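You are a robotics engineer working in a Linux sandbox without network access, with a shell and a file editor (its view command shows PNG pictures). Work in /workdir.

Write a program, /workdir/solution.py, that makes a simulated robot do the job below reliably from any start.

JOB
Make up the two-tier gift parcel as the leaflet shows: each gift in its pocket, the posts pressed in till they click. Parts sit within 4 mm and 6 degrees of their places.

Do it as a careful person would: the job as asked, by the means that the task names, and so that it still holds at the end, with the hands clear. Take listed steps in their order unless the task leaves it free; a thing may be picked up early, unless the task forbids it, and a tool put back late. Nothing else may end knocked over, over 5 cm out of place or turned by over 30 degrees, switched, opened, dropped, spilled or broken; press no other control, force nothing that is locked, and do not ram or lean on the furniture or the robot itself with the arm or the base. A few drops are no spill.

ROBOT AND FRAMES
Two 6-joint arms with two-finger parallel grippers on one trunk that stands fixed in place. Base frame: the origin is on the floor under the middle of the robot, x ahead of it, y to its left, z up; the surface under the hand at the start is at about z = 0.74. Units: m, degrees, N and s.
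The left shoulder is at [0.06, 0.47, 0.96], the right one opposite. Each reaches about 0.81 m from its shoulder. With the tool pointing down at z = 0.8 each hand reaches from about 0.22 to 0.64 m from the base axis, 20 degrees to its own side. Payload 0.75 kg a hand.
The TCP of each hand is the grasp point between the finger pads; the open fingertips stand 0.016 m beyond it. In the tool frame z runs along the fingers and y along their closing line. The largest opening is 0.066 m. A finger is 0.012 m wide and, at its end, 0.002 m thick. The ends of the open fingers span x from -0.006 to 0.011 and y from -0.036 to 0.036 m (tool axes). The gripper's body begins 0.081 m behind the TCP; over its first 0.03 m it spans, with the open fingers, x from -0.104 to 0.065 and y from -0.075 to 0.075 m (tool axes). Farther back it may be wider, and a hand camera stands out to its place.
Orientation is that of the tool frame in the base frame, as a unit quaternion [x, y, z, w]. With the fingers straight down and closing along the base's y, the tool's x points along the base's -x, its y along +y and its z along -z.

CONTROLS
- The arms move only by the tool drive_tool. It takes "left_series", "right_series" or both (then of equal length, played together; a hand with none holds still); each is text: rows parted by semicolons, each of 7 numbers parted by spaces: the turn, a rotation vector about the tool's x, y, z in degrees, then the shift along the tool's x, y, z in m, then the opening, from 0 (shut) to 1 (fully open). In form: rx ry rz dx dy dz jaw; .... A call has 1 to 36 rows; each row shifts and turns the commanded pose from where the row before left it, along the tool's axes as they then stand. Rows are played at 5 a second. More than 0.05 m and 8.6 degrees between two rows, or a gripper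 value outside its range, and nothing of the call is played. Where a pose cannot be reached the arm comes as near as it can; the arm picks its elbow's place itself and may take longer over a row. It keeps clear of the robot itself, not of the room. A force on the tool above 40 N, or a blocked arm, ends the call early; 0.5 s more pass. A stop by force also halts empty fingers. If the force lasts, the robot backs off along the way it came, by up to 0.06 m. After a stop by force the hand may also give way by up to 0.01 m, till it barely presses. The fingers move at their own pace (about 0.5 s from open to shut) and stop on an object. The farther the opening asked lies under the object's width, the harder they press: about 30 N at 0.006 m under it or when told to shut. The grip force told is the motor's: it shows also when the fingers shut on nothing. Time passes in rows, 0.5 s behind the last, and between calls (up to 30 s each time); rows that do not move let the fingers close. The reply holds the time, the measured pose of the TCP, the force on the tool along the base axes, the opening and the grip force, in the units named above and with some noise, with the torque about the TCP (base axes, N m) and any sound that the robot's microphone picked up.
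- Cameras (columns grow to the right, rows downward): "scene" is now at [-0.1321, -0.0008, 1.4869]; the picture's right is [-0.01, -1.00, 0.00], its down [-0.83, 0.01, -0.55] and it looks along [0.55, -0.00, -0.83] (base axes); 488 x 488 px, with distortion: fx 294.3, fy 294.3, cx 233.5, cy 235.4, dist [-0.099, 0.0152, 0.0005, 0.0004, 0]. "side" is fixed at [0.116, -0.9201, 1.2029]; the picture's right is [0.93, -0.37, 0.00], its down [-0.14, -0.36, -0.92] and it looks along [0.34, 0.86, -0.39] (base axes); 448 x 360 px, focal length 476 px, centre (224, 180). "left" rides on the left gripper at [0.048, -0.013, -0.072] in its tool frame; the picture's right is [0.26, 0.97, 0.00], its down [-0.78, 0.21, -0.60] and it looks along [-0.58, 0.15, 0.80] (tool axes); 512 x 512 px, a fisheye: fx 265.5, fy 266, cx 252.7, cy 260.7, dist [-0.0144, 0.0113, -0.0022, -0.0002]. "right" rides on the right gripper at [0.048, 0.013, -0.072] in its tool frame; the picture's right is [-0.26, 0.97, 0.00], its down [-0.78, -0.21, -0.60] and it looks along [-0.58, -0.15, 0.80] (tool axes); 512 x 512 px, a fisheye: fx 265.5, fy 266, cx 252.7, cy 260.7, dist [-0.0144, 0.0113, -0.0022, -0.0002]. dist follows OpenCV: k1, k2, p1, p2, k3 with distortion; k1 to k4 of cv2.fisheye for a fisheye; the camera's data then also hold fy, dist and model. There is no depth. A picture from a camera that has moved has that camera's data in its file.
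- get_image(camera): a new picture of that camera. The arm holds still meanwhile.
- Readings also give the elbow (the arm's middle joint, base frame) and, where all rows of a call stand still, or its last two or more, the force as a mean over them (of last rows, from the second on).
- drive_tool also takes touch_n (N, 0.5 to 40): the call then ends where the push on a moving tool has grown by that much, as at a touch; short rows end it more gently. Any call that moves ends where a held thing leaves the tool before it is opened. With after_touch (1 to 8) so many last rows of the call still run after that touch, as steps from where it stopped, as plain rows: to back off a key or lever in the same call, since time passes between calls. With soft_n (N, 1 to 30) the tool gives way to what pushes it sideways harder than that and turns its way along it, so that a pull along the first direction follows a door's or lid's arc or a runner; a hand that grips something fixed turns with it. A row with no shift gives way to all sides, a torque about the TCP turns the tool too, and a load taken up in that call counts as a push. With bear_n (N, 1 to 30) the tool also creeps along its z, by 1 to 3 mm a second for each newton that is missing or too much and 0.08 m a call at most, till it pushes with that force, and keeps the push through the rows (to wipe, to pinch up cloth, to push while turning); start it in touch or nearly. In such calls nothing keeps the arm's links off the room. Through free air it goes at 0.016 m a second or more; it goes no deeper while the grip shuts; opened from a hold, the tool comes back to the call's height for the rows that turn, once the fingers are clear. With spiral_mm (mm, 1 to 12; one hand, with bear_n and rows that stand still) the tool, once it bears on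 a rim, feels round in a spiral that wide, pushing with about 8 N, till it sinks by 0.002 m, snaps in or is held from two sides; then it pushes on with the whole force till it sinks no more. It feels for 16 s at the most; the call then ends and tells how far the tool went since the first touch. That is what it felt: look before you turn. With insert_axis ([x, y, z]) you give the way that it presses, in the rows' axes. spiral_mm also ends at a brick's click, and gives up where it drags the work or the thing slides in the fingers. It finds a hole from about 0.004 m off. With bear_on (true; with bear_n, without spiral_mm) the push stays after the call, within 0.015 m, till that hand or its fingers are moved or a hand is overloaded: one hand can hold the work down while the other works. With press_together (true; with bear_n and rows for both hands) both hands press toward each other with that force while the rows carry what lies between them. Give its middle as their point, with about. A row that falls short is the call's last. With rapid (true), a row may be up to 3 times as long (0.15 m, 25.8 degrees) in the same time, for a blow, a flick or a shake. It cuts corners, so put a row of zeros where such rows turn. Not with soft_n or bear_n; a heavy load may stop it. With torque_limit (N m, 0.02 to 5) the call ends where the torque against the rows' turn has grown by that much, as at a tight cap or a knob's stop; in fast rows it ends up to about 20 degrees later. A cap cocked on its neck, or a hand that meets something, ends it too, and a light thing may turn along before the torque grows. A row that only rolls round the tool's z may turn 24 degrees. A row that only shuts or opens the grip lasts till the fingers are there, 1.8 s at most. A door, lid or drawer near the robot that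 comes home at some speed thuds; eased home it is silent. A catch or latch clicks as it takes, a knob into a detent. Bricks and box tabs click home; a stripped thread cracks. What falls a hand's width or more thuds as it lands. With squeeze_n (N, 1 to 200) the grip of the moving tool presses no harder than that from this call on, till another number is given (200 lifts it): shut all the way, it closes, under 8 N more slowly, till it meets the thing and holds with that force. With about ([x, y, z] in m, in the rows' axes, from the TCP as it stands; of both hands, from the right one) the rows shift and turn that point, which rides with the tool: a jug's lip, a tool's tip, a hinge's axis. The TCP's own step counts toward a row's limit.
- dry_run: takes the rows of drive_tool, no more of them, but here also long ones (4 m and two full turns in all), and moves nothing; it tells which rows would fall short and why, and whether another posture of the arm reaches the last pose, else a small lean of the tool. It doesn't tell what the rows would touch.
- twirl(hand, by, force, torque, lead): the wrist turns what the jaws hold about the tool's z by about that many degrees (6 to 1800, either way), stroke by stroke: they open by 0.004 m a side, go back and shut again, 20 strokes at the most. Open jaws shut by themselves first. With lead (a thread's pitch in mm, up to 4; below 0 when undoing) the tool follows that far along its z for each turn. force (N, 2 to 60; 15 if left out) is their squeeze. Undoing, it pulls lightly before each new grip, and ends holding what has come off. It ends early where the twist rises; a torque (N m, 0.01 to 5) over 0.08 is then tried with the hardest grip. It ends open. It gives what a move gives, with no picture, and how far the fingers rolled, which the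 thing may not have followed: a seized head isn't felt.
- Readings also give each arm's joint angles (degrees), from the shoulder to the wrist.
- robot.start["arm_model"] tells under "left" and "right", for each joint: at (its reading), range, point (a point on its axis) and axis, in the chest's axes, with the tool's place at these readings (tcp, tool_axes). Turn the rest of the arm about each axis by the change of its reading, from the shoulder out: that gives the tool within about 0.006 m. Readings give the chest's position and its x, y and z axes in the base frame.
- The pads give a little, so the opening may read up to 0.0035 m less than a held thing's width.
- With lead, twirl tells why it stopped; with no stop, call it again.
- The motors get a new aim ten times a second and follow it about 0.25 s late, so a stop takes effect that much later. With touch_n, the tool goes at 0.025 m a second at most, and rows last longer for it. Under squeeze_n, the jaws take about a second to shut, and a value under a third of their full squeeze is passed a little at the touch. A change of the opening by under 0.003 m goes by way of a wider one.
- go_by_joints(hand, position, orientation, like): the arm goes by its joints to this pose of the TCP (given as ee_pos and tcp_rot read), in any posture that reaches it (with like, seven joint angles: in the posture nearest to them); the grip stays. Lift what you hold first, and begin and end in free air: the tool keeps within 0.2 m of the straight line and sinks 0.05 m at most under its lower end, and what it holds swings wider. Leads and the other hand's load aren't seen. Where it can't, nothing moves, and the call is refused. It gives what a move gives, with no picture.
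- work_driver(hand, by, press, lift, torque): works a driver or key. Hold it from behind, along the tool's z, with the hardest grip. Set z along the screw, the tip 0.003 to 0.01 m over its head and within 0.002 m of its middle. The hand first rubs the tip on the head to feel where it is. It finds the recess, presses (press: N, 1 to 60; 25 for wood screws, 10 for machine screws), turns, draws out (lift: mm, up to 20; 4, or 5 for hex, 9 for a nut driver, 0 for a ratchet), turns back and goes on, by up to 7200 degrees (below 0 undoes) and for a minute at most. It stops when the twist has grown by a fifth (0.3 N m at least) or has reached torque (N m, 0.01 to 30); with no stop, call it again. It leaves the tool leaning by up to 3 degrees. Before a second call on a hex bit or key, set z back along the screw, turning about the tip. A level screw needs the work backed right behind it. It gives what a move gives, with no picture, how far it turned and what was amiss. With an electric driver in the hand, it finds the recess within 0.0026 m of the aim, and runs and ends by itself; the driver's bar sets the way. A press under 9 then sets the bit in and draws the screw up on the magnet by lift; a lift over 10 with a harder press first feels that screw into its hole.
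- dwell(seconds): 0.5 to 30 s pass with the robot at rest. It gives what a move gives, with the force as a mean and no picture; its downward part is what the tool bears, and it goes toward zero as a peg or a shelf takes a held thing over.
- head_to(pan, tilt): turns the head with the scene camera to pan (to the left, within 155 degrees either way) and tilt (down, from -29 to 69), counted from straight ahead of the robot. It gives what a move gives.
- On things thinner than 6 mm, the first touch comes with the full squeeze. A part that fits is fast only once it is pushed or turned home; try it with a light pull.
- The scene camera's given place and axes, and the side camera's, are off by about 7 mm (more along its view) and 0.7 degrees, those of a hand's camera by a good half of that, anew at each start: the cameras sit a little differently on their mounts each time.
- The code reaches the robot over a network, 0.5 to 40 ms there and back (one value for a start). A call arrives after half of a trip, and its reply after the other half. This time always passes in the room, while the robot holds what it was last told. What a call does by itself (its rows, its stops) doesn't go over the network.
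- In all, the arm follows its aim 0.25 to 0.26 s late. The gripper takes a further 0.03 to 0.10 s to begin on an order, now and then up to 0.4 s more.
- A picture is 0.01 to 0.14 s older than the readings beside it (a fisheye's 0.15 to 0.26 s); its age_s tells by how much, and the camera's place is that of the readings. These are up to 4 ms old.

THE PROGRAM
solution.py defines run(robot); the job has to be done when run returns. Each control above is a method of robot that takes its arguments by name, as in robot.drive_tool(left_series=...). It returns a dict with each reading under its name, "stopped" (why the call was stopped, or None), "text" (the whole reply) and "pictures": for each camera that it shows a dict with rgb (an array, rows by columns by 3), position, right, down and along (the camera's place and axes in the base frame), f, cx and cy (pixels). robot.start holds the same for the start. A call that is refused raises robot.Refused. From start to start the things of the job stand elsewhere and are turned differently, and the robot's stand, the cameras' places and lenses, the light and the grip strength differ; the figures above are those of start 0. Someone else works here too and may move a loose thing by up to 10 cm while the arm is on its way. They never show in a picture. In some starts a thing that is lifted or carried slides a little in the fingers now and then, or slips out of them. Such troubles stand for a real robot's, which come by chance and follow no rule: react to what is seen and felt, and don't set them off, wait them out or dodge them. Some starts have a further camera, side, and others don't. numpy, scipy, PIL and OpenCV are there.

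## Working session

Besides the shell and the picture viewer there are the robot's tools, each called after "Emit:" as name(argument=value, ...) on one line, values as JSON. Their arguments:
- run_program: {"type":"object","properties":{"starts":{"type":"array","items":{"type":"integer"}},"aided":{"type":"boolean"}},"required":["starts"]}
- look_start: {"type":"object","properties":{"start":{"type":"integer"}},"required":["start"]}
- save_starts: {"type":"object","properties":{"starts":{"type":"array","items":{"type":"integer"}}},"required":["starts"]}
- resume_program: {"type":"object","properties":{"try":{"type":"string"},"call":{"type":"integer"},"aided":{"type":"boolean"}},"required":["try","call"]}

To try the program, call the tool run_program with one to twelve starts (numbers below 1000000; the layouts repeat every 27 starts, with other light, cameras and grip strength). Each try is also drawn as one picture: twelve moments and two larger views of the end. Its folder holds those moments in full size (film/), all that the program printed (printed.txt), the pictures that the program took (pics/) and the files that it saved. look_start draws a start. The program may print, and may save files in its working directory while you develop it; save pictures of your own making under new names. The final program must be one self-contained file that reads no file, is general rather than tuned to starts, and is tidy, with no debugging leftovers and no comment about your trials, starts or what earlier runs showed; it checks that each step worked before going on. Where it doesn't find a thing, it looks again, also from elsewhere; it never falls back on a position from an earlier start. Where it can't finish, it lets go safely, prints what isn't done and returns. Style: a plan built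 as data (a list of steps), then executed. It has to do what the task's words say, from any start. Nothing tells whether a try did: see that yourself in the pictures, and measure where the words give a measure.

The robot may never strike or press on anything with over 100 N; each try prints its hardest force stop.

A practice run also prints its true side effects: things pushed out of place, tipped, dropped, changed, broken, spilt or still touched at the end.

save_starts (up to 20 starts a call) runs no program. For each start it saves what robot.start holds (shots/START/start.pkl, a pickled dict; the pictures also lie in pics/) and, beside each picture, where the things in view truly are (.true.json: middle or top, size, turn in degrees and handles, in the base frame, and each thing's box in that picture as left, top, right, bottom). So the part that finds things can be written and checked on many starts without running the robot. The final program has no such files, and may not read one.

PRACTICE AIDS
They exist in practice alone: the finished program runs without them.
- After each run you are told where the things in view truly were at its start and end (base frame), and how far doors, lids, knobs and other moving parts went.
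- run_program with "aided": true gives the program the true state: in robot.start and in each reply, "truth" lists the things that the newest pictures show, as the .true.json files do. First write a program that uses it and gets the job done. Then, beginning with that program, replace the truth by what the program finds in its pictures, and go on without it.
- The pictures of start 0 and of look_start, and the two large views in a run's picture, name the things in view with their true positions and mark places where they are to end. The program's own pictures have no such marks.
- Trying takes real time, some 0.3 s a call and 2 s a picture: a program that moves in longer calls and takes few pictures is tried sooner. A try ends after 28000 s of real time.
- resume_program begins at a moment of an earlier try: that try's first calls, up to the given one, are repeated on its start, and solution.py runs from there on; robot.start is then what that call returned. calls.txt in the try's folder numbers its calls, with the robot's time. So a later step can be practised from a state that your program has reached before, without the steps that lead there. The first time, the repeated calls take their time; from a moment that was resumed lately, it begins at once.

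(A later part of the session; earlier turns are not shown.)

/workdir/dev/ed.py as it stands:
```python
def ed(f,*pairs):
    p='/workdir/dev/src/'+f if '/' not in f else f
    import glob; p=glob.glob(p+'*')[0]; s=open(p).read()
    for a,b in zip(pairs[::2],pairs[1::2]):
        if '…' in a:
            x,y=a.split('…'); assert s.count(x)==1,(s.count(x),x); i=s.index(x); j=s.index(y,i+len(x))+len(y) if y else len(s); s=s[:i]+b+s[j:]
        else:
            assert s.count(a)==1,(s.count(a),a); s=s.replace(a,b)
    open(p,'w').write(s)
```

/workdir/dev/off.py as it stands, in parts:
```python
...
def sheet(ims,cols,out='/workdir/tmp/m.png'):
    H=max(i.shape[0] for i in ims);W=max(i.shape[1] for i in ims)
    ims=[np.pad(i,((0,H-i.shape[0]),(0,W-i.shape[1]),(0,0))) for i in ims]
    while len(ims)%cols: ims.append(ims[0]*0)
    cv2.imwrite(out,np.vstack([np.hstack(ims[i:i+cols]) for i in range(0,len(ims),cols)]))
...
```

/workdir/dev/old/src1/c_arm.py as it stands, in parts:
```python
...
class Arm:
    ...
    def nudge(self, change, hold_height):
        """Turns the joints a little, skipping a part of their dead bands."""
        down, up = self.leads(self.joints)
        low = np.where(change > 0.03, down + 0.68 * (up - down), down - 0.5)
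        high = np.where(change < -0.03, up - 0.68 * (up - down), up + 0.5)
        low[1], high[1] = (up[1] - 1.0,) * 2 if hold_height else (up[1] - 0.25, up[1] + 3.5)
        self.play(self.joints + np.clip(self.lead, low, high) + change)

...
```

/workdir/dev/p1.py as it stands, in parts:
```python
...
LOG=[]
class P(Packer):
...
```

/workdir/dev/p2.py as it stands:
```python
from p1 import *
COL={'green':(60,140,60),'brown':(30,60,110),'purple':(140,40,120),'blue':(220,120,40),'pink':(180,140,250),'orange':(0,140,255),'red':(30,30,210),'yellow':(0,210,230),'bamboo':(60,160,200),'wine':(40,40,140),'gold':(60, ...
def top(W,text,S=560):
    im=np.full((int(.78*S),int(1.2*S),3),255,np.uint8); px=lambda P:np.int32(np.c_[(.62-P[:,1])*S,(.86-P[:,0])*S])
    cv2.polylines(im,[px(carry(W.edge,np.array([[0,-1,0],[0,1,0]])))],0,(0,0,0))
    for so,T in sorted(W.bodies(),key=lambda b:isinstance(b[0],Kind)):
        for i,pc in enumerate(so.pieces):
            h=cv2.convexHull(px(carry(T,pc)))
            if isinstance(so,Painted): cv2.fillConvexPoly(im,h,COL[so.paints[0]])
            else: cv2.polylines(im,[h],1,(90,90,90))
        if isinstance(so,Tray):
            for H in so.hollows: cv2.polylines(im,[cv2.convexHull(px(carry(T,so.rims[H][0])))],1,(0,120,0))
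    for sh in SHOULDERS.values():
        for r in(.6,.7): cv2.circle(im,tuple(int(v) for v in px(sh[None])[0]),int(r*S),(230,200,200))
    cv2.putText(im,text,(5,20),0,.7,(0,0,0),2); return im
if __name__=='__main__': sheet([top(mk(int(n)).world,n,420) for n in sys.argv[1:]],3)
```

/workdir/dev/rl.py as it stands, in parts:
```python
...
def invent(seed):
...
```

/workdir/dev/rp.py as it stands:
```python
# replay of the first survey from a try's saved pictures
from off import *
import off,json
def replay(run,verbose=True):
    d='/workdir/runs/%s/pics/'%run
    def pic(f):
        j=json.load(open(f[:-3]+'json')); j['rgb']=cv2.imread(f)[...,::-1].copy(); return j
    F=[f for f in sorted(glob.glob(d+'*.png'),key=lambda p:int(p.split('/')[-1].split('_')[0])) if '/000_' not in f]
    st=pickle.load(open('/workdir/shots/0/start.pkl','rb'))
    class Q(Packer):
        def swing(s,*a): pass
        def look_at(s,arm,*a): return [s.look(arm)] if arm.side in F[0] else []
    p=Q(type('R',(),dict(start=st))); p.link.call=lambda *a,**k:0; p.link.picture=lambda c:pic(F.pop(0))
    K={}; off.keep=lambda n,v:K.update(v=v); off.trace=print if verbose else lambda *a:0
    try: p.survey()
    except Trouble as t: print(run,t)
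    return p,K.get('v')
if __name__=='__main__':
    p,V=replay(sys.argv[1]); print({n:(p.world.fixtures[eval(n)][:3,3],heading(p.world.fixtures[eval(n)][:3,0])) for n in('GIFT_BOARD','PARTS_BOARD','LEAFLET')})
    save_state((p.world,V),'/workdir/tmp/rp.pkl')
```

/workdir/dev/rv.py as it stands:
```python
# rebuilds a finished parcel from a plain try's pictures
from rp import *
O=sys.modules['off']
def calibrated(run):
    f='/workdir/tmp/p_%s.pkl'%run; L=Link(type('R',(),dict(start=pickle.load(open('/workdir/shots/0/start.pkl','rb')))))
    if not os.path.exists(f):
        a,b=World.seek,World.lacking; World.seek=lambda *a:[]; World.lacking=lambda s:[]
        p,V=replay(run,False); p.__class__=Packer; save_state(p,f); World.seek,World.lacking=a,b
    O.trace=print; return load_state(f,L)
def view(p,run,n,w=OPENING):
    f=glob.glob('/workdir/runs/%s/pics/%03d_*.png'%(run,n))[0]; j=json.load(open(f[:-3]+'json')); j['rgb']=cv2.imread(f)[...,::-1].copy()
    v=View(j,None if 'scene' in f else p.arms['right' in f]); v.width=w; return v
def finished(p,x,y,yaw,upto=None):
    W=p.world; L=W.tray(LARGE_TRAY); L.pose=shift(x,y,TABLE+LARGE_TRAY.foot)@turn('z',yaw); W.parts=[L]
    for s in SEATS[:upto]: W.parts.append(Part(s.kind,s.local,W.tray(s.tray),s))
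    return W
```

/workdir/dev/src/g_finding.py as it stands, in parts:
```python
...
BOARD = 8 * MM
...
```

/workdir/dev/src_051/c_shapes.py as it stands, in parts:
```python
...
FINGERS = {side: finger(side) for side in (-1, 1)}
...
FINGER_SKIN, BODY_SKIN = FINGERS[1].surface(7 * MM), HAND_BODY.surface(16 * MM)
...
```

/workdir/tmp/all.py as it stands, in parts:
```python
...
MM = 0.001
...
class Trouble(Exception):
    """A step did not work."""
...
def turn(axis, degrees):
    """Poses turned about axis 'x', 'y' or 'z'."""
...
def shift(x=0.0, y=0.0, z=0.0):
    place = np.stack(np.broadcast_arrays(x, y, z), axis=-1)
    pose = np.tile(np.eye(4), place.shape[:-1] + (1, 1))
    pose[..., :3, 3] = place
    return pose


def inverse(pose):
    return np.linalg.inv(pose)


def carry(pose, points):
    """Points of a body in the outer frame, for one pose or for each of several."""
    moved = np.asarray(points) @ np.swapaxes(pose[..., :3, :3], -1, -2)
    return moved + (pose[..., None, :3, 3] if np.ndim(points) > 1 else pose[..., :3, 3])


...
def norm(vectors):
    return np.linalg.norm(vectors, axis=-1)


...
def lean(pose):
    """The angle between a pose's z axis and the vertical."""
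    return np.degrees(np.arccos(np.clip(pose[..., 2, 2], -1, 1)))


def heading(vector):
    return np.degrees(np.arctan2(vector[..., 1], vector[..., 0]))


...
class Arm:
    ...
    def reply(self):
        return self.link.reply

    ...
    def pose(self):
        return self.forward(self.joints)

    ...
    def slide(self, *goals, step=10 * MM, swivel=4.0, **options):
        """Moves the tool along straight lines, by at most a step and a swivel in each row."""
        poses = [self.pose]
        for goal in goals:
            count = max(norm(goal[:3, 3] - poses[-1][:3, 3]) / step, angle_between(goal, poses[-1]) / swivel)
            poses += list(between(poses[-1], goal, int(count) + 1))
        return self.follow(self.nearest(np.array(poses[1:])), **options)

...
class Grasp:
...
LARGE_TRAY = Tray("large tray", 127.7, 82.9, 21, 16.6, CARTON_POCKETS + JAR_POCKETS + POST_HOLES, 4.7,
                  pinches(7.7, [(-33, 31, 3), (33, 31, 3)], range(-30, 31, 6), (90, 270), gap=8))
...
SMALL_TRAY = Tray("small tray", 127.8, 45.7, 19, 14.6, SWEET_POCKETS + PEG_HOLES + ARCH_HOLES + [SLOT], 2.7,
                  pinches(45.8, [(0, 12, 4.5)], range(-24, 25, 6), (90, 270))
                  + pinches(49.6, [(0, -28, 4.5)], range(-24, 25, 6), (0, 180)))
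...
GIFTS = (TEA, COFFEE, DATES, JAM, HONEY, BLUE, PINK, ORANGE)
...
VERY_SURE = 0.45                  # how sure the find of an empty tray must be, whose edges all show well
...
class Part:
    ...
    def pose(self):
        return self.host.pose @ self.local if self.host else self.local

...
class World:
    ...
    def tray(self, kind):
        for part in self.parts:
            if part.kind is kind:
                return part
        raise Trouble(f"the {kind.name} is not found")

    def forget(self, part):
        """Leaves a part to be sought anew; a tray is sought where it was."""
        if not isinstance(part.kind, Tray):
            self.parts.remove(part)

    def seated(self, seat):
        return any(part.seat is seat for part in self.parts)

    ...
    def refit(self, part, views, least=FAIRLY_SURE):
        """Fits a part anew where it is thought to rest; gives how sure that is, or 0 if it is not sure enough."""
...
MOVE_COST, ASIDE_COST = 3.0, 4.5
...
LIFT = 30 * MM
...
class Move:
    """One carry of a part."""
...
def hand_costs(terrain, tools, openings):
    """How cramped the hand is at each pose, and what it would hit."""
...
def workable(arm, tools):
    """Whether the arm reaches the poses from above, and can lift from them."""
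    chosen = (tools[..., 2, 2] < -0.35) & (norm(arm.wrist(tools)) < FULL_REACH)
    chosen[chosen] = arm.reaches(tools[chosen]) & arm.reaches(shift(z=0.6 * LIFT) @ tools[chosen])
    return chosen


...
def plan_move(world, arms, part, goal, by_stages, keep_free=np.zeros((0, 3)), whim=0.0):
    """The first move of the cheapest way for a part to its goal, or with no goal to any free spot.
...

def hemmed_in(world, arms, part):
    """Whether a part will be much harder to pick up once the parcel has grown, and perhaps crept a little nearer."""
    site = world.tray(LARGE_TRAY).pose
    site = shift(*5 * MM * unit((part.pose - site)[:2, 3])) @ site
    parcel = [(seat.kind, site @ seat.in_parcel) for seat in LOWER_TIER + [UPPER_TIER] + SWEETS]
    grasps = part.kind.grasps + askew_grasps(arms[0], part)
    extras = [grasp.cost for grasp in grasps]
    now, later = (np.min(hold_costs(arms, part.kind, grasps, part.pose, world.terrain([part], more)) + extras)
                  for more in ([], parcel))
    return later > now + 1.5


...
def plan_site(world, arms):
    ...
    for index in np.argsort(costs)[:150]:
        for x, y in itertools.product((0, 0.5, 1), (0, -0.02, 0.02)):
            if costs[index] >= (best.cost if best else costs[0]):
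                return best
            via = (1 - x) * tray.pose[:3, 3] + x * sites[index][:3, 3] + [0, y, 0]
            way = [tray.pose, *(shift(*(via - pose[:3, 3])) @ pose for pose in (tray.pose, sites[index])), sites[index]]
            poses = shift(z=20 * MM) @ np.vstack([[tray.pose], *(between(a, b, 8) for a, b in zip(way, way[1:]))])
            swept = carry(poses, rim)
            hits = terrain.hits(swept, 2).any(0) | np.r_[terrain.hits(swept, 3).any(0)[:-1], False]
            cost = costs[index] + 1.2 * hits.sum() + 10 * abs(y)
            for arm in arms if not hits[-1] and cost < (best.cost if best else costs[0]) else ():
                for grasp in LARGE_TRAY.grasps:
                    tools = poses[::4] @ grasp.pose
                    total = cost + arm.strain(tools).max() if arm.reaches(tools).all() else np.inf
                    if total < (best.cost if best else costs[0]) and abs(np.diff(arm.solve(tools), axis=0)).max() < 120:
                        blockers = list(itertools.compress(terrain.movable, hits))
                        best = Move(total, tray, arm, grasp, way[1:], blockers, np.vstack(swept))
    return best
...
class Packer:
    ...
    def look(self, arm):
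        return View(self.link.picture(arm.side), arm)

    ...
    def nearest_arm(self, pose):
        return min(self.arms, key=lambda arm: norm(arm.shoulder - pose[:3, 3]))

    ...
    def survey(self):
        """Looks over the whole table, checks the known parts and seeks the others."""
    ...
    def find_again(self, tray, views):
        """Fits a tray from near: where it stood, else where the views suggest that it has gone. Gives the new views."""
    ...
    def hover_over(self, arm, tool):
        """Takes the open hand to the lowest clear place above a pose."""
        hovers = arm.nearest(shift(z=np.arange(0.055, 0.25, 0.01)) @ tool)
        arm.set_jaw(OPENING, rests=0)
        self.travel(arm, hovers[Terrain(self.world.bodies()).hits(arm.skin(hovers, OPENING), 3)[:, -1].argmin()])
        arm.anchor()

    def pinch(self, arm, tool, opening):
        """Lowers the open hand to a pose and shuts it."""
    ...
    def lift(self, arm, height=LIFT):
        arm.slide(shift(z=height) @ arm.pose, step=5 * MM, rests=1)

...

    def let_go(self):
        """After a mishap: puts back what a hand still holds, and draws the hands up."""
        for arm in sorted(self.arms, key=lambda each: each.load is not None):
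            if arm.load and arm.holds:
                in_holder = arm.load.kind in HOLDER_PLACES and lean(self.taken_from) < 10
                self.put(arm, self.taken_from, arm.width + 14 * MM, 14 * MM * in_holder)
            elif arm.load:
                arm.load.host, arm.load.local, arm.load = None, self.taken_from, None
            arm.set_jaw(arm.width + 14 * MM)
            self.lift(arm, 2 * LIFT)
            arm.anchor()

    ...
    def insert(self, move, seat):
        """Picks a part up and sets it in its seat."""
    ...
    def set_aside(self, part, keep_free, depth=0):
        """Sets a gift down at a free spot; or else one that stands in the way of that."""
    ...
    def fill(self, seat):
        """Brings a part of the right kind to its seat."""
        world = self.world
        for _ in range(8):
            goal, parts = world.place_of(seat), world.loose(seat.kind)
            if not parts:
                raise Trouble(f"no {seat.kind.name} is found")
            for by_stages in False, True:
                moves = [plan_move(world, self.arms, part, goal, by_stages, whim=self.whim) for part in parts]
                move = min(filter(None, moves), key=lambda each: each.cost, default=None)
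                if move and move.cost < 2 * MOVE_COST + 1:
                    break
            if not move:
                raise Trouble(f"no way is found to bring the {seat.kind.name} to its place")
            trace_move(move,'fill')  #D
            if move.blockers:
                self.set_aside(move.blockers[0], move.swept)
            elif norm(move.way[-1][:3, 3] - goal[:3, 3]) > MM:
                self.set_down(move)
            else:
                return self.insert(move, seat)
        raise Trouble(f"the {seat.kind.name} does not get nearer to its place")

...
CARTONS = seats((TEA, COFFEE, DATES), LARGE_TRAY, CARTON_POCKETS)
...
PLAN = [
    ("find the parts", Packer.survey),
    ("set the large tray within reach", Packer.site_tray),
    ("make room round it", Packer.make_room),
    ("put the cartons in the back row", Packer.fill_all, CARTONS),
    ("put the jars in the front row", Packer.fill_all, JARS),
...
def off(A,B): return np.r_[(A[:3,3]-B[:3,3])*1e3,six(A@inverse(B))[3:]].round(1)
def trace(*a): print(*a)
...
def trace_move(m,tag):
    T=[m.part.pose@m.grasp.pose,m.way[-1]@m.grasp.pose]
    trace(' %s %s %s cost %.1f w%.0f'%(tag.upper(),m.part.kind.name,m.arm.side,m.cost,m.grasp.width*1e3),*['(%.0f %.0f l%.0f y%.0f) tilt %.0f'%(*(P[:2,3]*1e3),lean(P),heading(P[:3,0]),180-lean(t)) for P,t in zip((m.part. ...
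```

```bash
cd /workdir/dev; cp ../tmp/p244.pkl ../tmp/p_052_start244.pkl; cp ../tmp/p268.pkl ../tmp/p_052_start268.pkl; cat > /tmp/t12.py <<'E'
import sys; sys.path.insert(0,'/workdir/dev')
from rv import *
for r,k,A,B in ('052_start268',SMALL_TRAY,(523,525,527,529,531,533,535,538,541,543,545,547),(549,551,555,557)),('052_start244',LARGE_TRAY,(175,177,179,181,184,186,188,190,194,196,198,200),(203,205,208,211)):
    p=calibrated(r); V=[view(p,r,n) for n in A]; t=p.world.tray(k); p.look_round=lambda pose:[view(p,r,n) for n in B]
    if k is SMALL_TRAY: p.world.tray(LARGE_TRAY).pose=shift(.336,-.08,.761)@turn('z',-90)
    print(p.world.refit(t,V,VERY_SURE)); p.find_again(t,V); print(t.pose[:3,3],heading(t.pose[:3,0]))
E
python3 /tmp/t12.py; cat > /tmp/t13.py <<'E'
import sys; sys.path.insert(0,'/workdir/dev')
from rl import *
ims=[]
for n in map(int,sys.argv[2:]):
    p=invent(n); LOG.clear()
    for w,skill,*args in PLAN[1:]:
        try: skill.__name__ in("inspect","stand_clear") or skill(p,*args)
        except StopIteration: pass
        except Trouble as e: print(n,e,[(q.kind.name,q.pose[:3,3].round(3),round(lean(q.pose))) for q in p.world.parts if q.kind.name in str(e) and not q.seat]); break
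    ims.append(top(p.world,str(n),600))
sheet(ims,2,'/workdir/tmp/m%s.png'%sys.argv[1])
E
python3 /tmp/t13.py 0 81 86 & python3 /tmp/t13.py 1 93 112; wait; python3 -c "
import cv2,numpy as np; cv2.imwrite('/workdir/tmp/m.png',np.vstack([cv2.imread('/workdir/tmp/m%d.png'%i) for i in (0,1)]))"
```

```text
  refit small tray 1 0.25 [ 0.5 -0.7 -0.2 -0.1 -0.1 -0.1]  
0.0
  refit small tray 1 0.46 [-14.1  -3.9   0.1  -0.   -0.1   6. ] loose 
[ 0.32 -0.41  0.77] -84.48273326706155
  refit large tray 2 0.05 [ 3.8  1.3  1.8  0.1 -0.1  0.1]  
0.0
  refit large tray 4 0.06 [ 1.5  4.5  0.9  0.2 -0.   0.1]  
  contents []
  refit large tray 6 0.85 [ 1.5  1.3 -0.3  0.   0.1 -0.1]  
[ 0.37 -0.08  0.76] 88.29649180346668
81 no way is found to bring the tea carton to its place [('tea carton', array([0.69, 0.28, 0.76]), 90)]
86 no way is found to bring the post to its place [('post', array([ 0.52, -0.32,  0.8 ]), 0), ('post', array([ 0.52, -0.28,  0.8 ]), 0), ('post', array([ 0.52, -0.23,  0.8 ]), 0), ('post', array([ 0.52, -0.18,  0.8 ]), 0)]
93 no way is found to bring the tea carton to its place [('tea carton', array([0.73, 0.43, 0.77]), 90)]
112 no way is found to bring the pink sweet carton to its place [('pink sweet carton', array([0.22, 0.13, 0.75]), 90)]
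```

View /workdir/tmp/m.png

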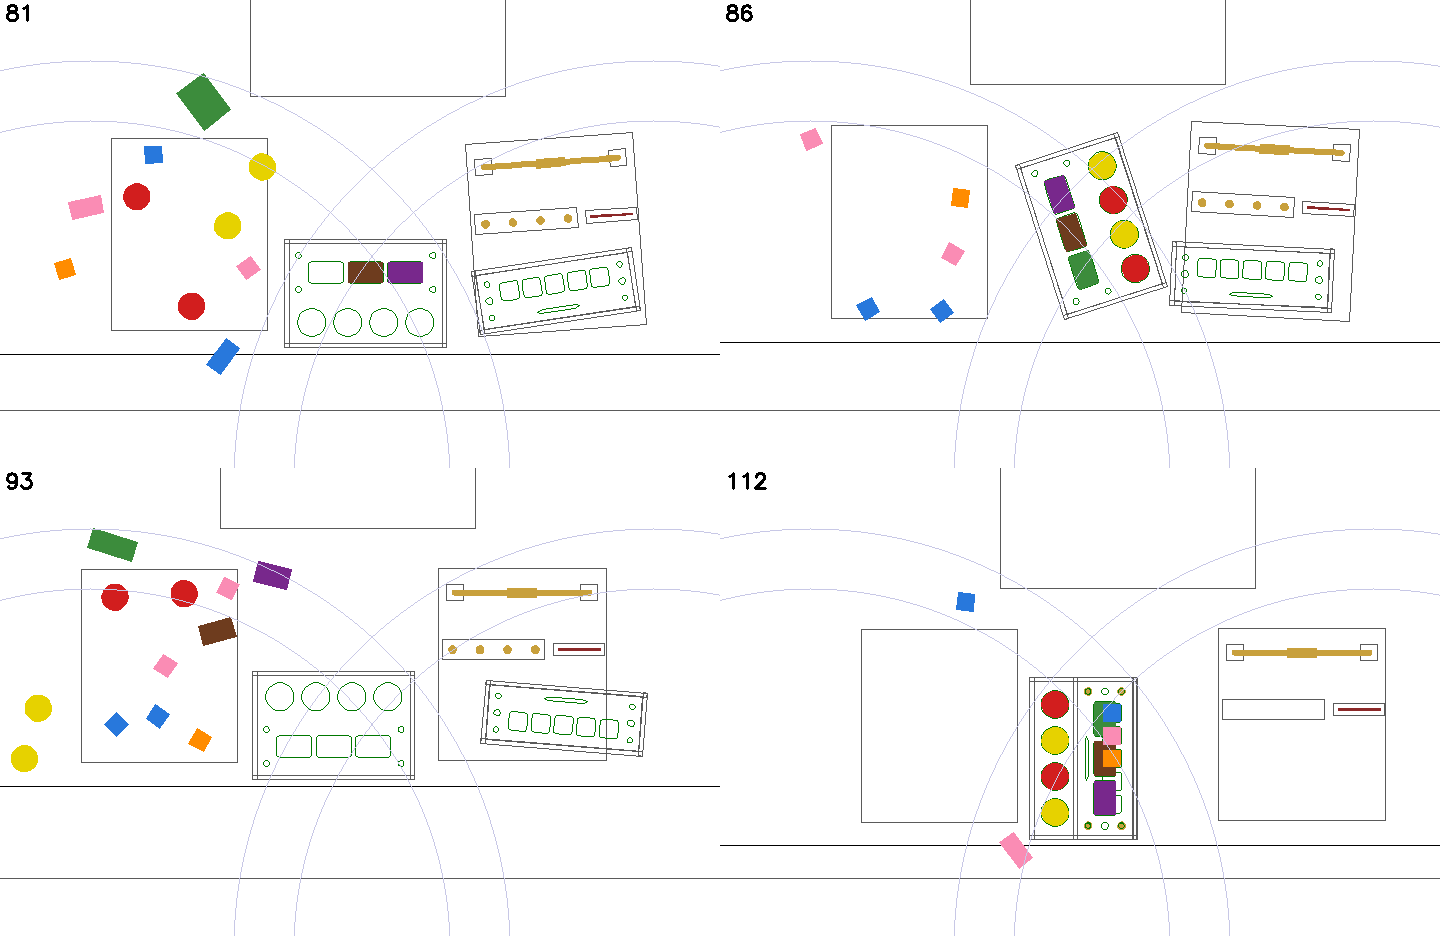

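```bash
cd /workdir/dev; sed -n '/^def finger_skin/,/^class/p;/^FINGER/,/^$/p;/^PAD/,/^$/p' src/c_shapes.py | head -50; cat mk.sh; tail -30 x8.py
```

```text
FINGERS = {side: finger(side) for side in (-1, 1)}
RAIL = Solid(block((-38, 25), (-78, 78), (-100, -68)), pitch=6 * MM)
HAND_BODY = Solid(*RAIL.pieces, block((-108, -38), (-25, 25), (-135, -85)), block((25, 68), (-34, 34), (-105, -58)),
                  drum(45, -245, -100, 12), pitch=8 * MM)
FINGER_SKIN, BODY_SKIN = FINGERS[1].surface(7 * MM), HAND_BODY.surface(16 * MM)
PAD_MIDDLE = 2.4 * MM
PAD_MIDDLE = 2.4 * MM


def finger_skin(openings):
    """Points on both fingers, for one opening or for each of several."""
    half = FINGER_SKIN + np.multiply.outer(openings, [[0, 0.5, 0]])
    return np.concatenate([half, half * [1, -1, 1]], axis=-2)


class FingerTips:
# usage: mk.sh STOP RESUME
cd /workdir/dev; (echo "import os; os.environ['OMP_NUM_THREADS']=os.environ['OPENBLAS_NUM_THREADS']='1'"; cat src/*.py h.py dbg.py; echo "STOP=${1:-9}; RESUME={$2}"; [ -n "$3" ] && cat $3) > ../solution.py; python3 -m py_compile ../solution.py
del PLAN[1:]
```

```bash
cd /workdir/dev; sed -n '/^def finger(/,/^FINGERS/p' src/c_shapes.py; cat > e1.py <<'E'
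from ed import ed
ed('i_','''def hemmed_in(''','''def plan_nudge(world, arm, part):
    """A sideways push at the near end of a lying gift that no grasp reaches, to turn that end toward the arm."""
    kind, terrain = part.kind, world.terrain([part])
    frame = shift(*part.pose[:3, 3]) @ turn("z", heading(part.pose[:3, 3] - arm.shoulder))
    local = inverse(frame) @ part.pose
    near, flank, foot = carry(local, kind.corners).min(0)
    shorter = np.copysign(1, local[0, 2] * local[1, 2])
    shorter *= getattr(plan_nudge,'way',1)  #D
    for side, tilt, height in itertools.product((shorter, -shorter), range(20, 61, 5), (12 * MM, 18 * MM)):
        stroke = shift(0.7 * near, side * np.linspace(flank - 15 * MM, 15 * MM, 8), foot + height)
        tools = frame @ stroke @ turn("y", 180 - tilt) @ shift(z=-FINGERS[1].corners[:, 2].max())
        pushed = carry(frame @ shift(0, side * 25 * MM, 2 * BOARD) @ local, kind.shell)
        hits = np.r_[hand_costs(terrain, tools, np.zeros(len(tools)))[1], terrain.hits(pushed[None], 1)].any(0)
        if workable(arm, tools).all() and not hits[-1]:
            grasp = Grasp(inverse(part.pose) @ tools[0], 0.0, 0.0, 0.0)
            return Move(MOVE_COST, part, arm, grasp, [tools[-1] @ inverse(grasp.pose)],
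                        list(itertools.compress(terrain.movable, hits)), np.vstack([*carry(tools, BODY_SKIN), pushed]))
    return None


def hemmed_in(''',
'''            hits = terrain.hits(swept, 2).any(0) | np.r_[terrain.hits(swept, 3).any(0)[:-1], False]
''','''            moved_off = norm(swept - swept[0]).max(1) > 15 * MM
            hits = terrain.hits(swept[moved_off], 2).any(0) | np.r_[terrain.hits(swept, 3).any(0)[:-1], False]
''')
ed('j_','''    def let_go(self):''','''    def nudge(self, move):
        """Pushes a part round with the shut fingers, and seeks it anew."""
        arm, tool = move.arm, move.part.pose @ move.grasp.pose
        self.hover_over(arm, tool)
        if self.world.refit(move.part, [self.look(arm)]):
            self.pinch(arm, move.part.pose @ move.grasp.pose, 0.0)
            arm.slide(move.way[-1] @ move.grasp.pose, step=3 * MM, rests=1)
            trace('  nudged',off(arm.pose,move.way[-1] @ move.grasp.pose),arm.reply['left_force'])  #D
            self.lift(arm, 2 * LIFT)
        self.world.forget(move.part)
        self.survey()

    def let_go(self):''',
'''            if not move:
                raise Trouble(f"no way is found''','''            if not move and seat.kind in GIFTS and lean(parts[0].pose) > 60:
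                move = plan_nudge(world, self.nearest_arm(parts[0].pose), parts[0])
            if not move:
                raise Trouble(f"no way is found''',
'''            elif norm(move.way[-1][:3, 3] - goal[:3, 3]) > MM:
''','''            elif not move.grasp.width:
                self.nudge(move)
            elif norm(move.way[-1][:3, 3] - goal[:3, 3]) > MM:
''')
E
python3 e1.py; cat >> p1.py <<'E'
def _nudge(s,m):
    T=m.part.pose; F=shift(*T[:3,3])@turn('z',heading(T[:3,3]-m.arm.shoulder)); d=np.sign((inverse(F)@m.way[-1])[1,3]); m.part.pose=F@shift(0,d*.02)@turn('z',-30*d)@inverse(F)@T; LOG.append('NUDGE[%.0f]'%(180-lean(T@m.grasp.pose)))
P.nudge=_nudge
E
(python3 rl.py 81 82; python3 rl.py 93 94) & python3 rl.py 86 87; wait
```

```text
def finger(side):
    """The tip and the root of a finger of the shut hand."""
    sections = [block(xs, side * np.array(ys), [z]) for xs, ys, z in (
        ((-1.5, 8), (0, 3.1), 15.6), ((-16, 16), (0, 19), -20), ((-30, 30), (0, 29), -47), ((-24, 24), (0, 29), -70))]
    return Solid(np.vstack(sections[:2]), np.vstack(sections[1:]))


FINGERS = {side: finger(side) for side in (-1, 1)}
86 17s site(390 23 -90 c9.4 b1 l t6) -pin:L3.3[0,0] site(390 23 -90 c8.2 b0 l t6) cof:L8.2[30,30] pos:R5.7[42,42]
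81 40s site(370 9 -90 c7.0 b0 l t12) -jam:L7.7[30,30] -blu:L3.3[0,0] NUDGE[20] tea:L15.3[30,30] tea:L9.5[24,66] jam:L13.7[42,48] jam:L7.0[42,48] pin:L6.0[42,48] blu:L9.7[0,0] blu:L5.6[42,48]
93 29s site(430 62 90 c15.6 b1 l t0) -ora:L3.3[0,0] site(430 62 90 c14.4 b0 l t0) -jam:L3.3[6,6] NUDGE[20] tea:L11.3[36,36] tea:L5.3[42,48] dat:L8.4[36,36] pos:R5.9[54,54] pos:R6.0[42,42] sig:R5.0[24,24]
```

```bash
cd /workdir/dev; cat > e1.py <<'E'
from ed import ed
ed('i_','np.linspace(flank - 15 * MM, 15 * MM, 8)','np.linspace(flank - 26 * MM, 8 * MM, 9)')
E
python3 e1.py; cat > x9.py <<'E'

def trial(p):
    W=p.world; arm=p.arms[0]
    far=lambda:max((q for q in W.parts if q.kind in GIFTS and lean(q.pose)>60),key=lambda q:norm(q.pose[:3,3]-arm.shoulder))
    def show():
        q=far(); print('## ',q.kind.name,q.pose[:3,3]*1e3,'angle to radial %.0f'%((heading(q.pose[:3,2])-heading(q.pose[:3,3]-arm.shoulder)+90)%180-90),'graspable',bool(plan_move(W,p.arms,q,None,True)))
    for way in -1,1,-1:
        show(); plan_nudge.way=way
        for _ in range(5):
            m=plan_nudge(W,arm,far())
            if not m or not m.blockers: break
            p.set_aside(m.blockers[0],m.swept)
        if m: trace_move(m,'nudge'); p.nudge(m)
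    show(); plan_nudge.way=1; trial.kind=far().kind
def fill_it(p):
    s=[s for s in CARTONS if s.kind is trial.kind]
    if s and not p.world.seated(s[0]): p.fill(s[0])
PLAN[1:]=[('trial',lambda p:hasattr(trial,'kind') or trial(p)),PLAN[1],('fill',fill_it)]
E
sh mk.sh 99 "" x9.py
```

```text
(no output)
```

Emit:
run_program(starts=[11,13,26,9], aided=true)

```text
start 11: the program ran to its end; ended at 713 s after 295 calls; force stops 0; side effects: none; picture: runs/053_start11/film.png
truly, at the start (base frame, m): large rattan tray middle [0.489, -0.001, 0.756], turned -10.0 degrees; tea carton middle [0.479, 0.509, 0.778], turned 165.0 degrees; coffee carton middle [0.392, 0.518, 0.778], turned 1.0 degrees; date carton middle [0.704, 0.423, 0.757], turned 91.0 degrees; small jam jar middle [0.394, 0.349, 0.776], turned 88.0 degrees; small honey jar middle [0.553, 0.234, 0.776], turned -176.0 degrees; small jam jar middle [0.7, 0.291, 0.768], turned -124.0 degrees; small honey jar middle [0.481, 0.17, 0.776], turned -144.0 degrees; small rattan tray middle [0.387, -0.3, 0.764], turned -90.0 degrees; sweet carton middle [0.384, 0.411, 0.775], turned -17.0 degrees; sweet carton middle [0.605, 0.18, 0.775], turned 69.0 degrees; sweet carton middle [0.673, 0.494, 0.767], turned 112.0 degrees; sweet carton middle [0.449, 0.287, 0.775], turned -72.0 degrees; sweet carton middle [0.608, 0.243, 0.775], turned -123.0 degrees; greeting sign middle [0.507, -0.395, 0.771], turned -90.0 degrees; rattan arch middle [0.602, -0.3, 0.8], turned -90.0 degrees
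truly, at the end (base frame, m): large rattan tray middle [0.385, -0.001, 0.756], turned -90.0 degrees; tea carton middle [0.479, 0.509, 0.778], turned 165.0 degrees; coffee carton middle [0.392, 0.518, 0.778], turned 1.0 degrees; date carton middle [0.42, -0.069, 0.784], turned 90.0 degrees; small jam jar middle [0.394, 0.349, 0.776], turned 88.0 degrees; small honey jar middle [0.553, 0.234, 0.776], turned -176.0 degrees; small jam jar middle [0.7, 0.291, 0.768], turned -124.0 degrees; small honey jar middle [0.635, 0.502, 0.768], turned -102.0 degrees; small rattan tray middle [0.387, -0.3, 0.764], turned -90.0 degrees; sweet carton middle [0.384, 0.411, 0.775], turned -17.0 degrees; sweet carton middle [0.605, 0.18, 0.775], turned 69.0 degrees; sweet carton middle [0.521, 0.329, 0.775], turned 74.0 degrees; sweet carton middle [0.449, 0.287, 0.775], turned -72.0 degrees; sweet carton middle [0.608, 0.243, 0.775], turned -123.0 degrees; greeting sign middle [0.507, -0.395, 0.771], turned -90.0 degrees; rattan arch middle [0.602, -0.3, 0.8], turned -90.0 degrees

start 13: the program ran to its end; ended at 1070 s after 438 calls; force stops 0; side effects: none; picture: runs/053_start13/film.png
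truly, at the start (base frame, m): large rattan tray middle [0.463, 0.031, 0.756], turned 169.0 degrees; tea carton middle [0.654, 0.293, 0.784], turned -151.0 degrees; coffee carton middle [0.71, 0.353, 0.757], turned -117.0 degrees; date carton middle [0.562, 0.252, 0.786], turned 116.0 degrees; small jam jar middle [0.37, 0.456, 0.772], turned 141.0 degrees; small honey jar middle [0.486, 0.233, 0.776], turned 115.0 degrees; small jam jar middle [0.586, 0.493, 0.768], turned -137.0 degrees; small honey jar middle [0.354, 0.273, 0.776], turned 175.0 degrees; small rattan tray middle [0.379, -0.389, 0.764], turned 74.0 degrees; sweet carton middle [0.541, 0.338, 0.775], turned 146.0 degrees; sweet carton middle [0.474, 0.307, 0.775], turned 27.0 degrees; sweet carton middle [0.378, 0.353, 0.775], turned -73.0 degrees; sweet carton middle [0.584, 0.388, 0.775], turned 156.0 degrees; sweet carton middle [0.487, 0.487, 0.754], turned 2.0 degrees; greeting sign middle [0.506, -0.387, 0.771], turned -91.0 degrees; rattan arch middle [0.603, -0.294, 0.8], turned -91.0 degrees
truly, at the end (base frame, m): large rattan tray middle [0.425, 0.028, 0.756], turned -180.0 degrees; tea carton middle [0.449, 0.381, 0.786], turned -15.0 degrees; coffee carton middle [0.754, 0.37, 0.757], turned -130.0 degrees; date carton middle [0.668, 0.517, 0.778], turned -179.0 degrees; small jam jar middle [0.37, 0.456, 0.772], turned 141.0 degrees; small honey jar middle [0.486, 0.233, 0.776], turned 115.0 degrees; small jam jar middle [0.586, 0.493, 0.768], turned -137.0 degrees; small honey jar middle [0.354, 0.273, 0.776], turned 175.0 degrees; small rattan tray middle [0.379, -0.389, 0.764], turned 74.0 degrees; sweet carton middle [0.541, 0.338, 0.775], turned 146.0 degrees; sweet carton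 middle [0.474, 0.307, 0.775], turned 27.0 degrees; sweet carton middle [0.378, 0.353, 0.775], turned -73.0 degrees; sweet carton middle [0.409, 0.213, 0.775], turned 152.0 degrees; sweet carton middle [0.487, 0.487, 0.754], turned 2.0 degrees; greeting sign middle [0.506, -0.387, 0.771], turned -91.0 degrees; rattan arch middle [0.603, -0.294, 0.8], turned -91.0 degrees

start 26: the program ran to its end; ended at 783 s after 312 calls; force stops 0; side effects: none; picture: runs/053_start26/film.png
truly, at the start (base frame, m): large rattan tray middle [0.481, -0.085, 0.756], turned -96.0 degrees; tea carton middle [0.653, 0.311, 0.757], turned -71.0 degrees; coffee carton middle [0.315, -0.063, 0.778], turned -39.0 degrees; date carton middle [0.651, 0.18, 0.778], turned -11.0 degrees; small jam jar middle [0.542, 0.199, 0.776], turned -43.0 degrees; small honey jar middle [0.29, 0.356, 0.772], turned -64.0 degrees; small jam jar middle [0.392, 0.293, 0.776], turned -90.0 degrees; small honey jar middle [0.44, 0.411, 0.768], turned 41.0 degrees; small rattan tray middle [0.35, -0.465, 0.764], turned 83.0 degrees; sweet carton middle [0.426, 0.142, 0.775], turned 24.0 degrees; sweet carton middle [0.473, 0.237, 0.775], turned 150.0 degrees; sweet carton middle [0.489, 0.372, 0.754], turned 176.0 degrees; sweet carton middle [0.285, 0.088, 0.775], turned 136.0 degrees; sweet carton middle [0.321, 0.16, 0.775], turned 177.0 degrees; greeting sign middle [0.461, -0.494, 0.771], turned -89.0 degrees; rattan arch middle [0.554, -0.397, 0.8], turned -89.0 degrees
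truly, at the end (base frame, m): large rattan tray middle [0.338, -0.065, 0.756], turned -91.0 degrees; tea carton middle [0.375, 0.0, 0.784], turned -91.0 degrees; coffee carton middle [0.386, 0.206, 0.786], turned -16.0 degrees; date carton middle [0.651, 0.18, 0.778], turned -11.0 degrees; small jam jar middle [0.542, 0.199, 0.776], turned -43.0 degrees; small honey jar middle [0.29, 0.356, 0.772], turned -64.0 degrees; small jam jar middle [0.392, 0.293, 0.776], turned -90.0 degrees; small honey jar middle [0.44, 0.411, 0.768], turned 41.0 degrees; small rattan tray middle [0.35, -0.465, 0.764], turned 83.0 degrees; sweet carton middle [0.426, 0.142, 0.775], turned 24.0 degrees; sweet carton middle [0.473, 0.237, 0.775], turned 150.0 degrees; sweet carton middle [0.489, 0.372, 0.754], turned 176.0 degrees; sweet carton middle [0.506, 0.123, 0.775], turned 134.0 degrees; sweet carton middle [0.321, 0.16, 0.775], turned 177.0 degrees; greeting sign middle [0.461, -0.494, 0.771], turned -89.0 degrees; rattan arch middle [0.554, -0.397, 0.8], turned -89.0 degrees

start 9: the program ran to its end; ended at 603 s after 258 calls; force stops 0; side effects: none; picture: runs/053_start9/film.png
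truly, at the start (base frame, m): large rattan tray middle [0.482, -0.095, 0.756], turned -90.0 degrees; tea carton middle [0.703, 0.205, 0.778], turned 165.0 degrees; coffee carton middle [0.331, 0.017, 0.778], turned -6.0 degrees; date carton middle [0.552, 0.417, 0.778], turned 94.0 degrees; small jam jar middle [0.464, 0.446, 0.768], turned 134.0 degrees; small honey jar middle [0.426, 0.299, 0.776], turned -97.0 degrees; small jam jar middle [0.604, 0.082, 0.776], turned -29.0 degrees; small honey jar middle [0.622, -0.011, 0.768], turned -106.0 degrees; small rattan tray middle [0.383, -0.393, 0.764], turned -91.0 degrees; sweet carton middle [0.668, 0.377, 0.754], turned 56.0 degrees; sweet carton middle [0.592, 0.192, 0.775], turned 129.0 degrees; sweet carton middle [0.366, 0.22, 0.775], turned 142.0 degrees; sweet carton middle [0.331, 0.081, 0.775], turned -50.0 degrees; sweet carton middle [0.614, 0.265, 0.775], turned 66.0 degrees; greeting sign middle [0.502, -0.49, 0.771], turned -91.0 degrees; rattan arch middle [0.598, -0.397, 0.8], turned -91.0 degrees
truly, at the end (base frame, m): large rattan tray middle [0.385, -0.075, 0.756], turned -90.0 degrees; tea carton middle [0.703, 0.205, 0.778], turned 165.0 degrees; coffee carton middle [0.561, 0.392, 0.778], turned 0.0 degrees; date carton middle [0.483, 0.15, 0.786], turned 136.0 degrees; small jam jar middle [0.464, 0.446, 0.768], turned 134.0 degrees; small honey jar middle [0.426, 0.299, 0.776], turned -97.0 degrees; small jam jar middle [0.604, 0.082, 0.776], turned -29.0 degrees; small honey jar middle [0.622, -0.011, 0.768], turned -106.0 degrees; small rattan tray middle [0.383, -0.393, 0.764], turned -91.0 degrees; sweet carton middle [0.685, 0.397, 0.754], turned -125.0 degrees; sweet carton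 middle [0.592, 0.192, 0.775], turned 129.0 degrees; sweet carton middle [0.366, 0.22, 0.775], turned 142.0 degrees; sweet carton middle [0.558, 0.507, 0.767], turned 0.0 degrees; sweet carton middle [0.614, 0.265, 0.775], turned 66.0 degrees; greeting sign middle [0.502, -0.49, 0.771], turned -91.0 degrees; rattan arch middle [0.598, -0.397, 0.8], turned -91.0 degrees
```

```bash
cd /workdir; ls; ls dev | head -80; grep -E '##|NUDGE|nudged|Could|Traceback' dev/runs/053_start*/out.txt runs/053_start*/out.txt 2>/dev/null | cut -c1-220 | head -80
```

```text
__pycache__
dev
pics
runs
shots
solution.py
start0
tmp
calib.py
cov.py
dbg.py
e.py
e1.py
e2.py
ed.py
fin.py
final_049.py
final_051.py
final_052.py
fk.py
h.py
l1.py
m1.py
mk.sh
mont.py
o.sh
off.py
old
p1.py
p2.py
p3.py
p4.py
p5.py
pa.sh
plot.py
q.py
rl.py
rp.py
rv.py
s.py
src
src_047
src_048
src_051
st.py
t1.py
t2.py
t3.py
w1.py
w2.py
w3.py
w4.py
w4.sh
w5.py
w6.py
w7.py
w8.py
wrap.py
x1.py
x2.py
x3.py
x4.py
x5.py
x6.py
x7.py
x8.py
x9.py
y.py
runs/053_start11/out.txt:##  date carton [700.4 425.1 756.5] angle to radial 5 graspable True
runs/053_start11/out.txt: NUDGE date carton left cost 3.0 w0 (700 425 l92 y91) tilt 20 (696 360 l92 y91) tilt 20 
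runs/053_start11/out.txt:  nudged [ 0.2  1.3 -1.3  0.1  0.3  0.1] [-9.7, 0.8, 2.3]
runs/053_start11/out.txt:##  date carton [710.1 396.5 756.7] angle to radial 30 graspable True
runs/053_start11/out.txt: NUDGE date carton left cost 3.0 w0 (710 396 l90 y114) tilt 20 (719 473 l90 y114) tilt 20 
runs/053_start11/out.txt:  nudged [-0.2 -1.4  1.7 -0.3 -0.2 -0.2] [9.4, -1.5, -1.4]
runs/053_start11/out.txt:##  date carton [721.5 409.4 756.6] angle to radial 20 graspable True
runs/053_start11/out.txt: NUDGE date carton left cost 3.0 w0 (721 409 l91 y104) tilt 20 (715 336 l91 y104) tilt 20 
runs/053_start11/out.txt:  nudged [-0.6  0.4 -0.2  0.2  0.4  0.4] [-6.4, 0.6, 2.1]
runs/053_start11/out.txt:##  date carton [727.6 387.1 756.4] angle to radial 38 graspable True
runs/053_start13/out.txt:##  coffee carton [708.5 353.  754.7] angle to radial -17 graspable True
runs/053_start13/out.txt: NUDGE coffee carton left cost 3.0 w0 (709 353 l91 y63) tilt 20 (721 424 l91 y63) tilt 20 
runs/053_start13/out.txt:  nudged [ 0.2 -0.8  0.6  0.1  0.  -0.2] [-9.9, 1.3, 1.7]
runs/053_start13/out.txt:##  coffee carton [723.4 373.8 755.4] angle to radial -36 graspable True
runs/053_start13/out.txt: NUDGE coffee carton left cost 3.0 w0 (723 374 l90 y45) tilt 20 (712 295 l90 y45) tilt 20 
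runs/053_start13/out.txt:  nudged [ 1.1  1.4  3.3 -0.  -0.2  0.2] [10.9, -1.5, -2.2]
runs/053_start13/out.txt:##  coffee carton [731.7 357.1 755.1] angle to radial -24 graspable True
runs/053_start13/out.txt: NUDGE coffee carton left cost 3.0 w0 (732 357 l91 y56) tilt 20 (744 431 l91 y56) tilt 20 
runs/053_start13/out.txt:  nudged [ 0.7 -2.1  1.7 -0.   0.2 -0.3] [-8.0, 0.6, 2.2]
runs/053_start13/out.txt:##  coffee carton [743.2 376.2 755.7] angle to radial -42 graspable True
runs/053_start13/out.txt:Could not fill: the left hand does not get down to its part.
runs/053_start13/out.txt:Could not fill: the left hand does not get down to its part.
runs/053_start13/out.txt:Could not fill: the left hand does not get down to its part.
runs/053_start13/out.txt:Could not fill: the left hand does not get down to its part.
runs/053_start13/out.txt:Could not fill: the left hand does not get down to its part.
runs/053_start26/out.txt:##  tea carton [655.1 320.2 755.2] angle to radial 34 graspable True
runs/053_start26/out.txt: NUDGE tea carton left cost 3.0 w0 (655 320 l90 y110) tilt 20 (636 244 l90 y110) tilt 20 
runs/053_start26/out.txt:  nudged [-1.   1.  -0.5  0.  -0.1  0.4] [5.1, -1.5, -3.6]
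runs/053_start26/out.txt:##  tea carton [658.6 305.  755.3] angle to radial 50 graspable True
runs/053_start26/out.txt: NUDGE tea carton left cost 3.0 w0 (659 305 l90 y125) tilt 20 (680 383 l90 y125) tilt 20 
runs/053_start26/out.txt:  nudged [ 0.6 -2.   2.6 -0.   0.1 -0.2] [-7.6, 1.5, 2.4]
runs/053_start26/out.txt:##  tea carton [676.1 321.6 755.1] angle to radial 34 graspable True
runs/053_start26/out.txt: NUDGE tea carton left cost 3.0 w0 (676 322 l90 y111) tilt 20 (658 245 l90 y111) tilt 20 
runs/053_start26/out.txt:  nudged [ 0.6  1.2  1.1 -0.  -0.1  0. ] [8.4, -1.9, -3.7]
runs/053_start26/out.txt:##  tea carton [678.8 304.2 755.3] angle to radial 48 graspable True
runs/053_start26/out.txt:Could not fill: stopped in row 9 (left hand): the held thing left the tool; the commanded pose is now the measured one.
runs/053_start9/out.txt:##  blue sweet carton [663.1 378.7 753.1] angle to radial 65 graspable True
runs/053_start9/out.txt: NUDGE blue sweet carton left cost 3.0 w0 (663 379 l92 y146) tilt 20 (653 315 l92 y146) tilt 20 
runs/053_start9/out.txt:  nudged [ 0.4  0.6 -0.4  0.2  0.2  0.1] [-9.5, 2.0, 2.0]
runs/053_start9/out.txt:##  blue sweet carton [666.8 375.3 751.2] angle to radial 70 graspable True
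runs/053_start9/out.txt: NUDGE blue sweet carton left cost 3.0 w0 (667 375 l91 y151) tilt 20 (677 439 l91 y151) tilt 20 
runs/053_start9/out.txt:  nudged [-0.5 -0.6  0.7 -0.   0.1 -0. ] [9.1, -2.5, -2.9]
runs/053_start9/out.txt:##  blue sweet carton [679.  403.6 752.5] angle to radial 55 graspable True
runs/053_start9/out.txt: NUDGE blue sweet carton left cost 3.0 w0 (679 404 l90 y139) tilt 20 (672 340 l90 y139) tilt 20 
runs/053_start9/out.txt:  nudged [-0.   1.2  0.2  0.1  0.2  0. ] [7.5, -0.7, -2.8]
runs/053_start9/out.txt:##  blue sweet carton [681.3 398.8 752.6] angle to radial 62 graspable True
```

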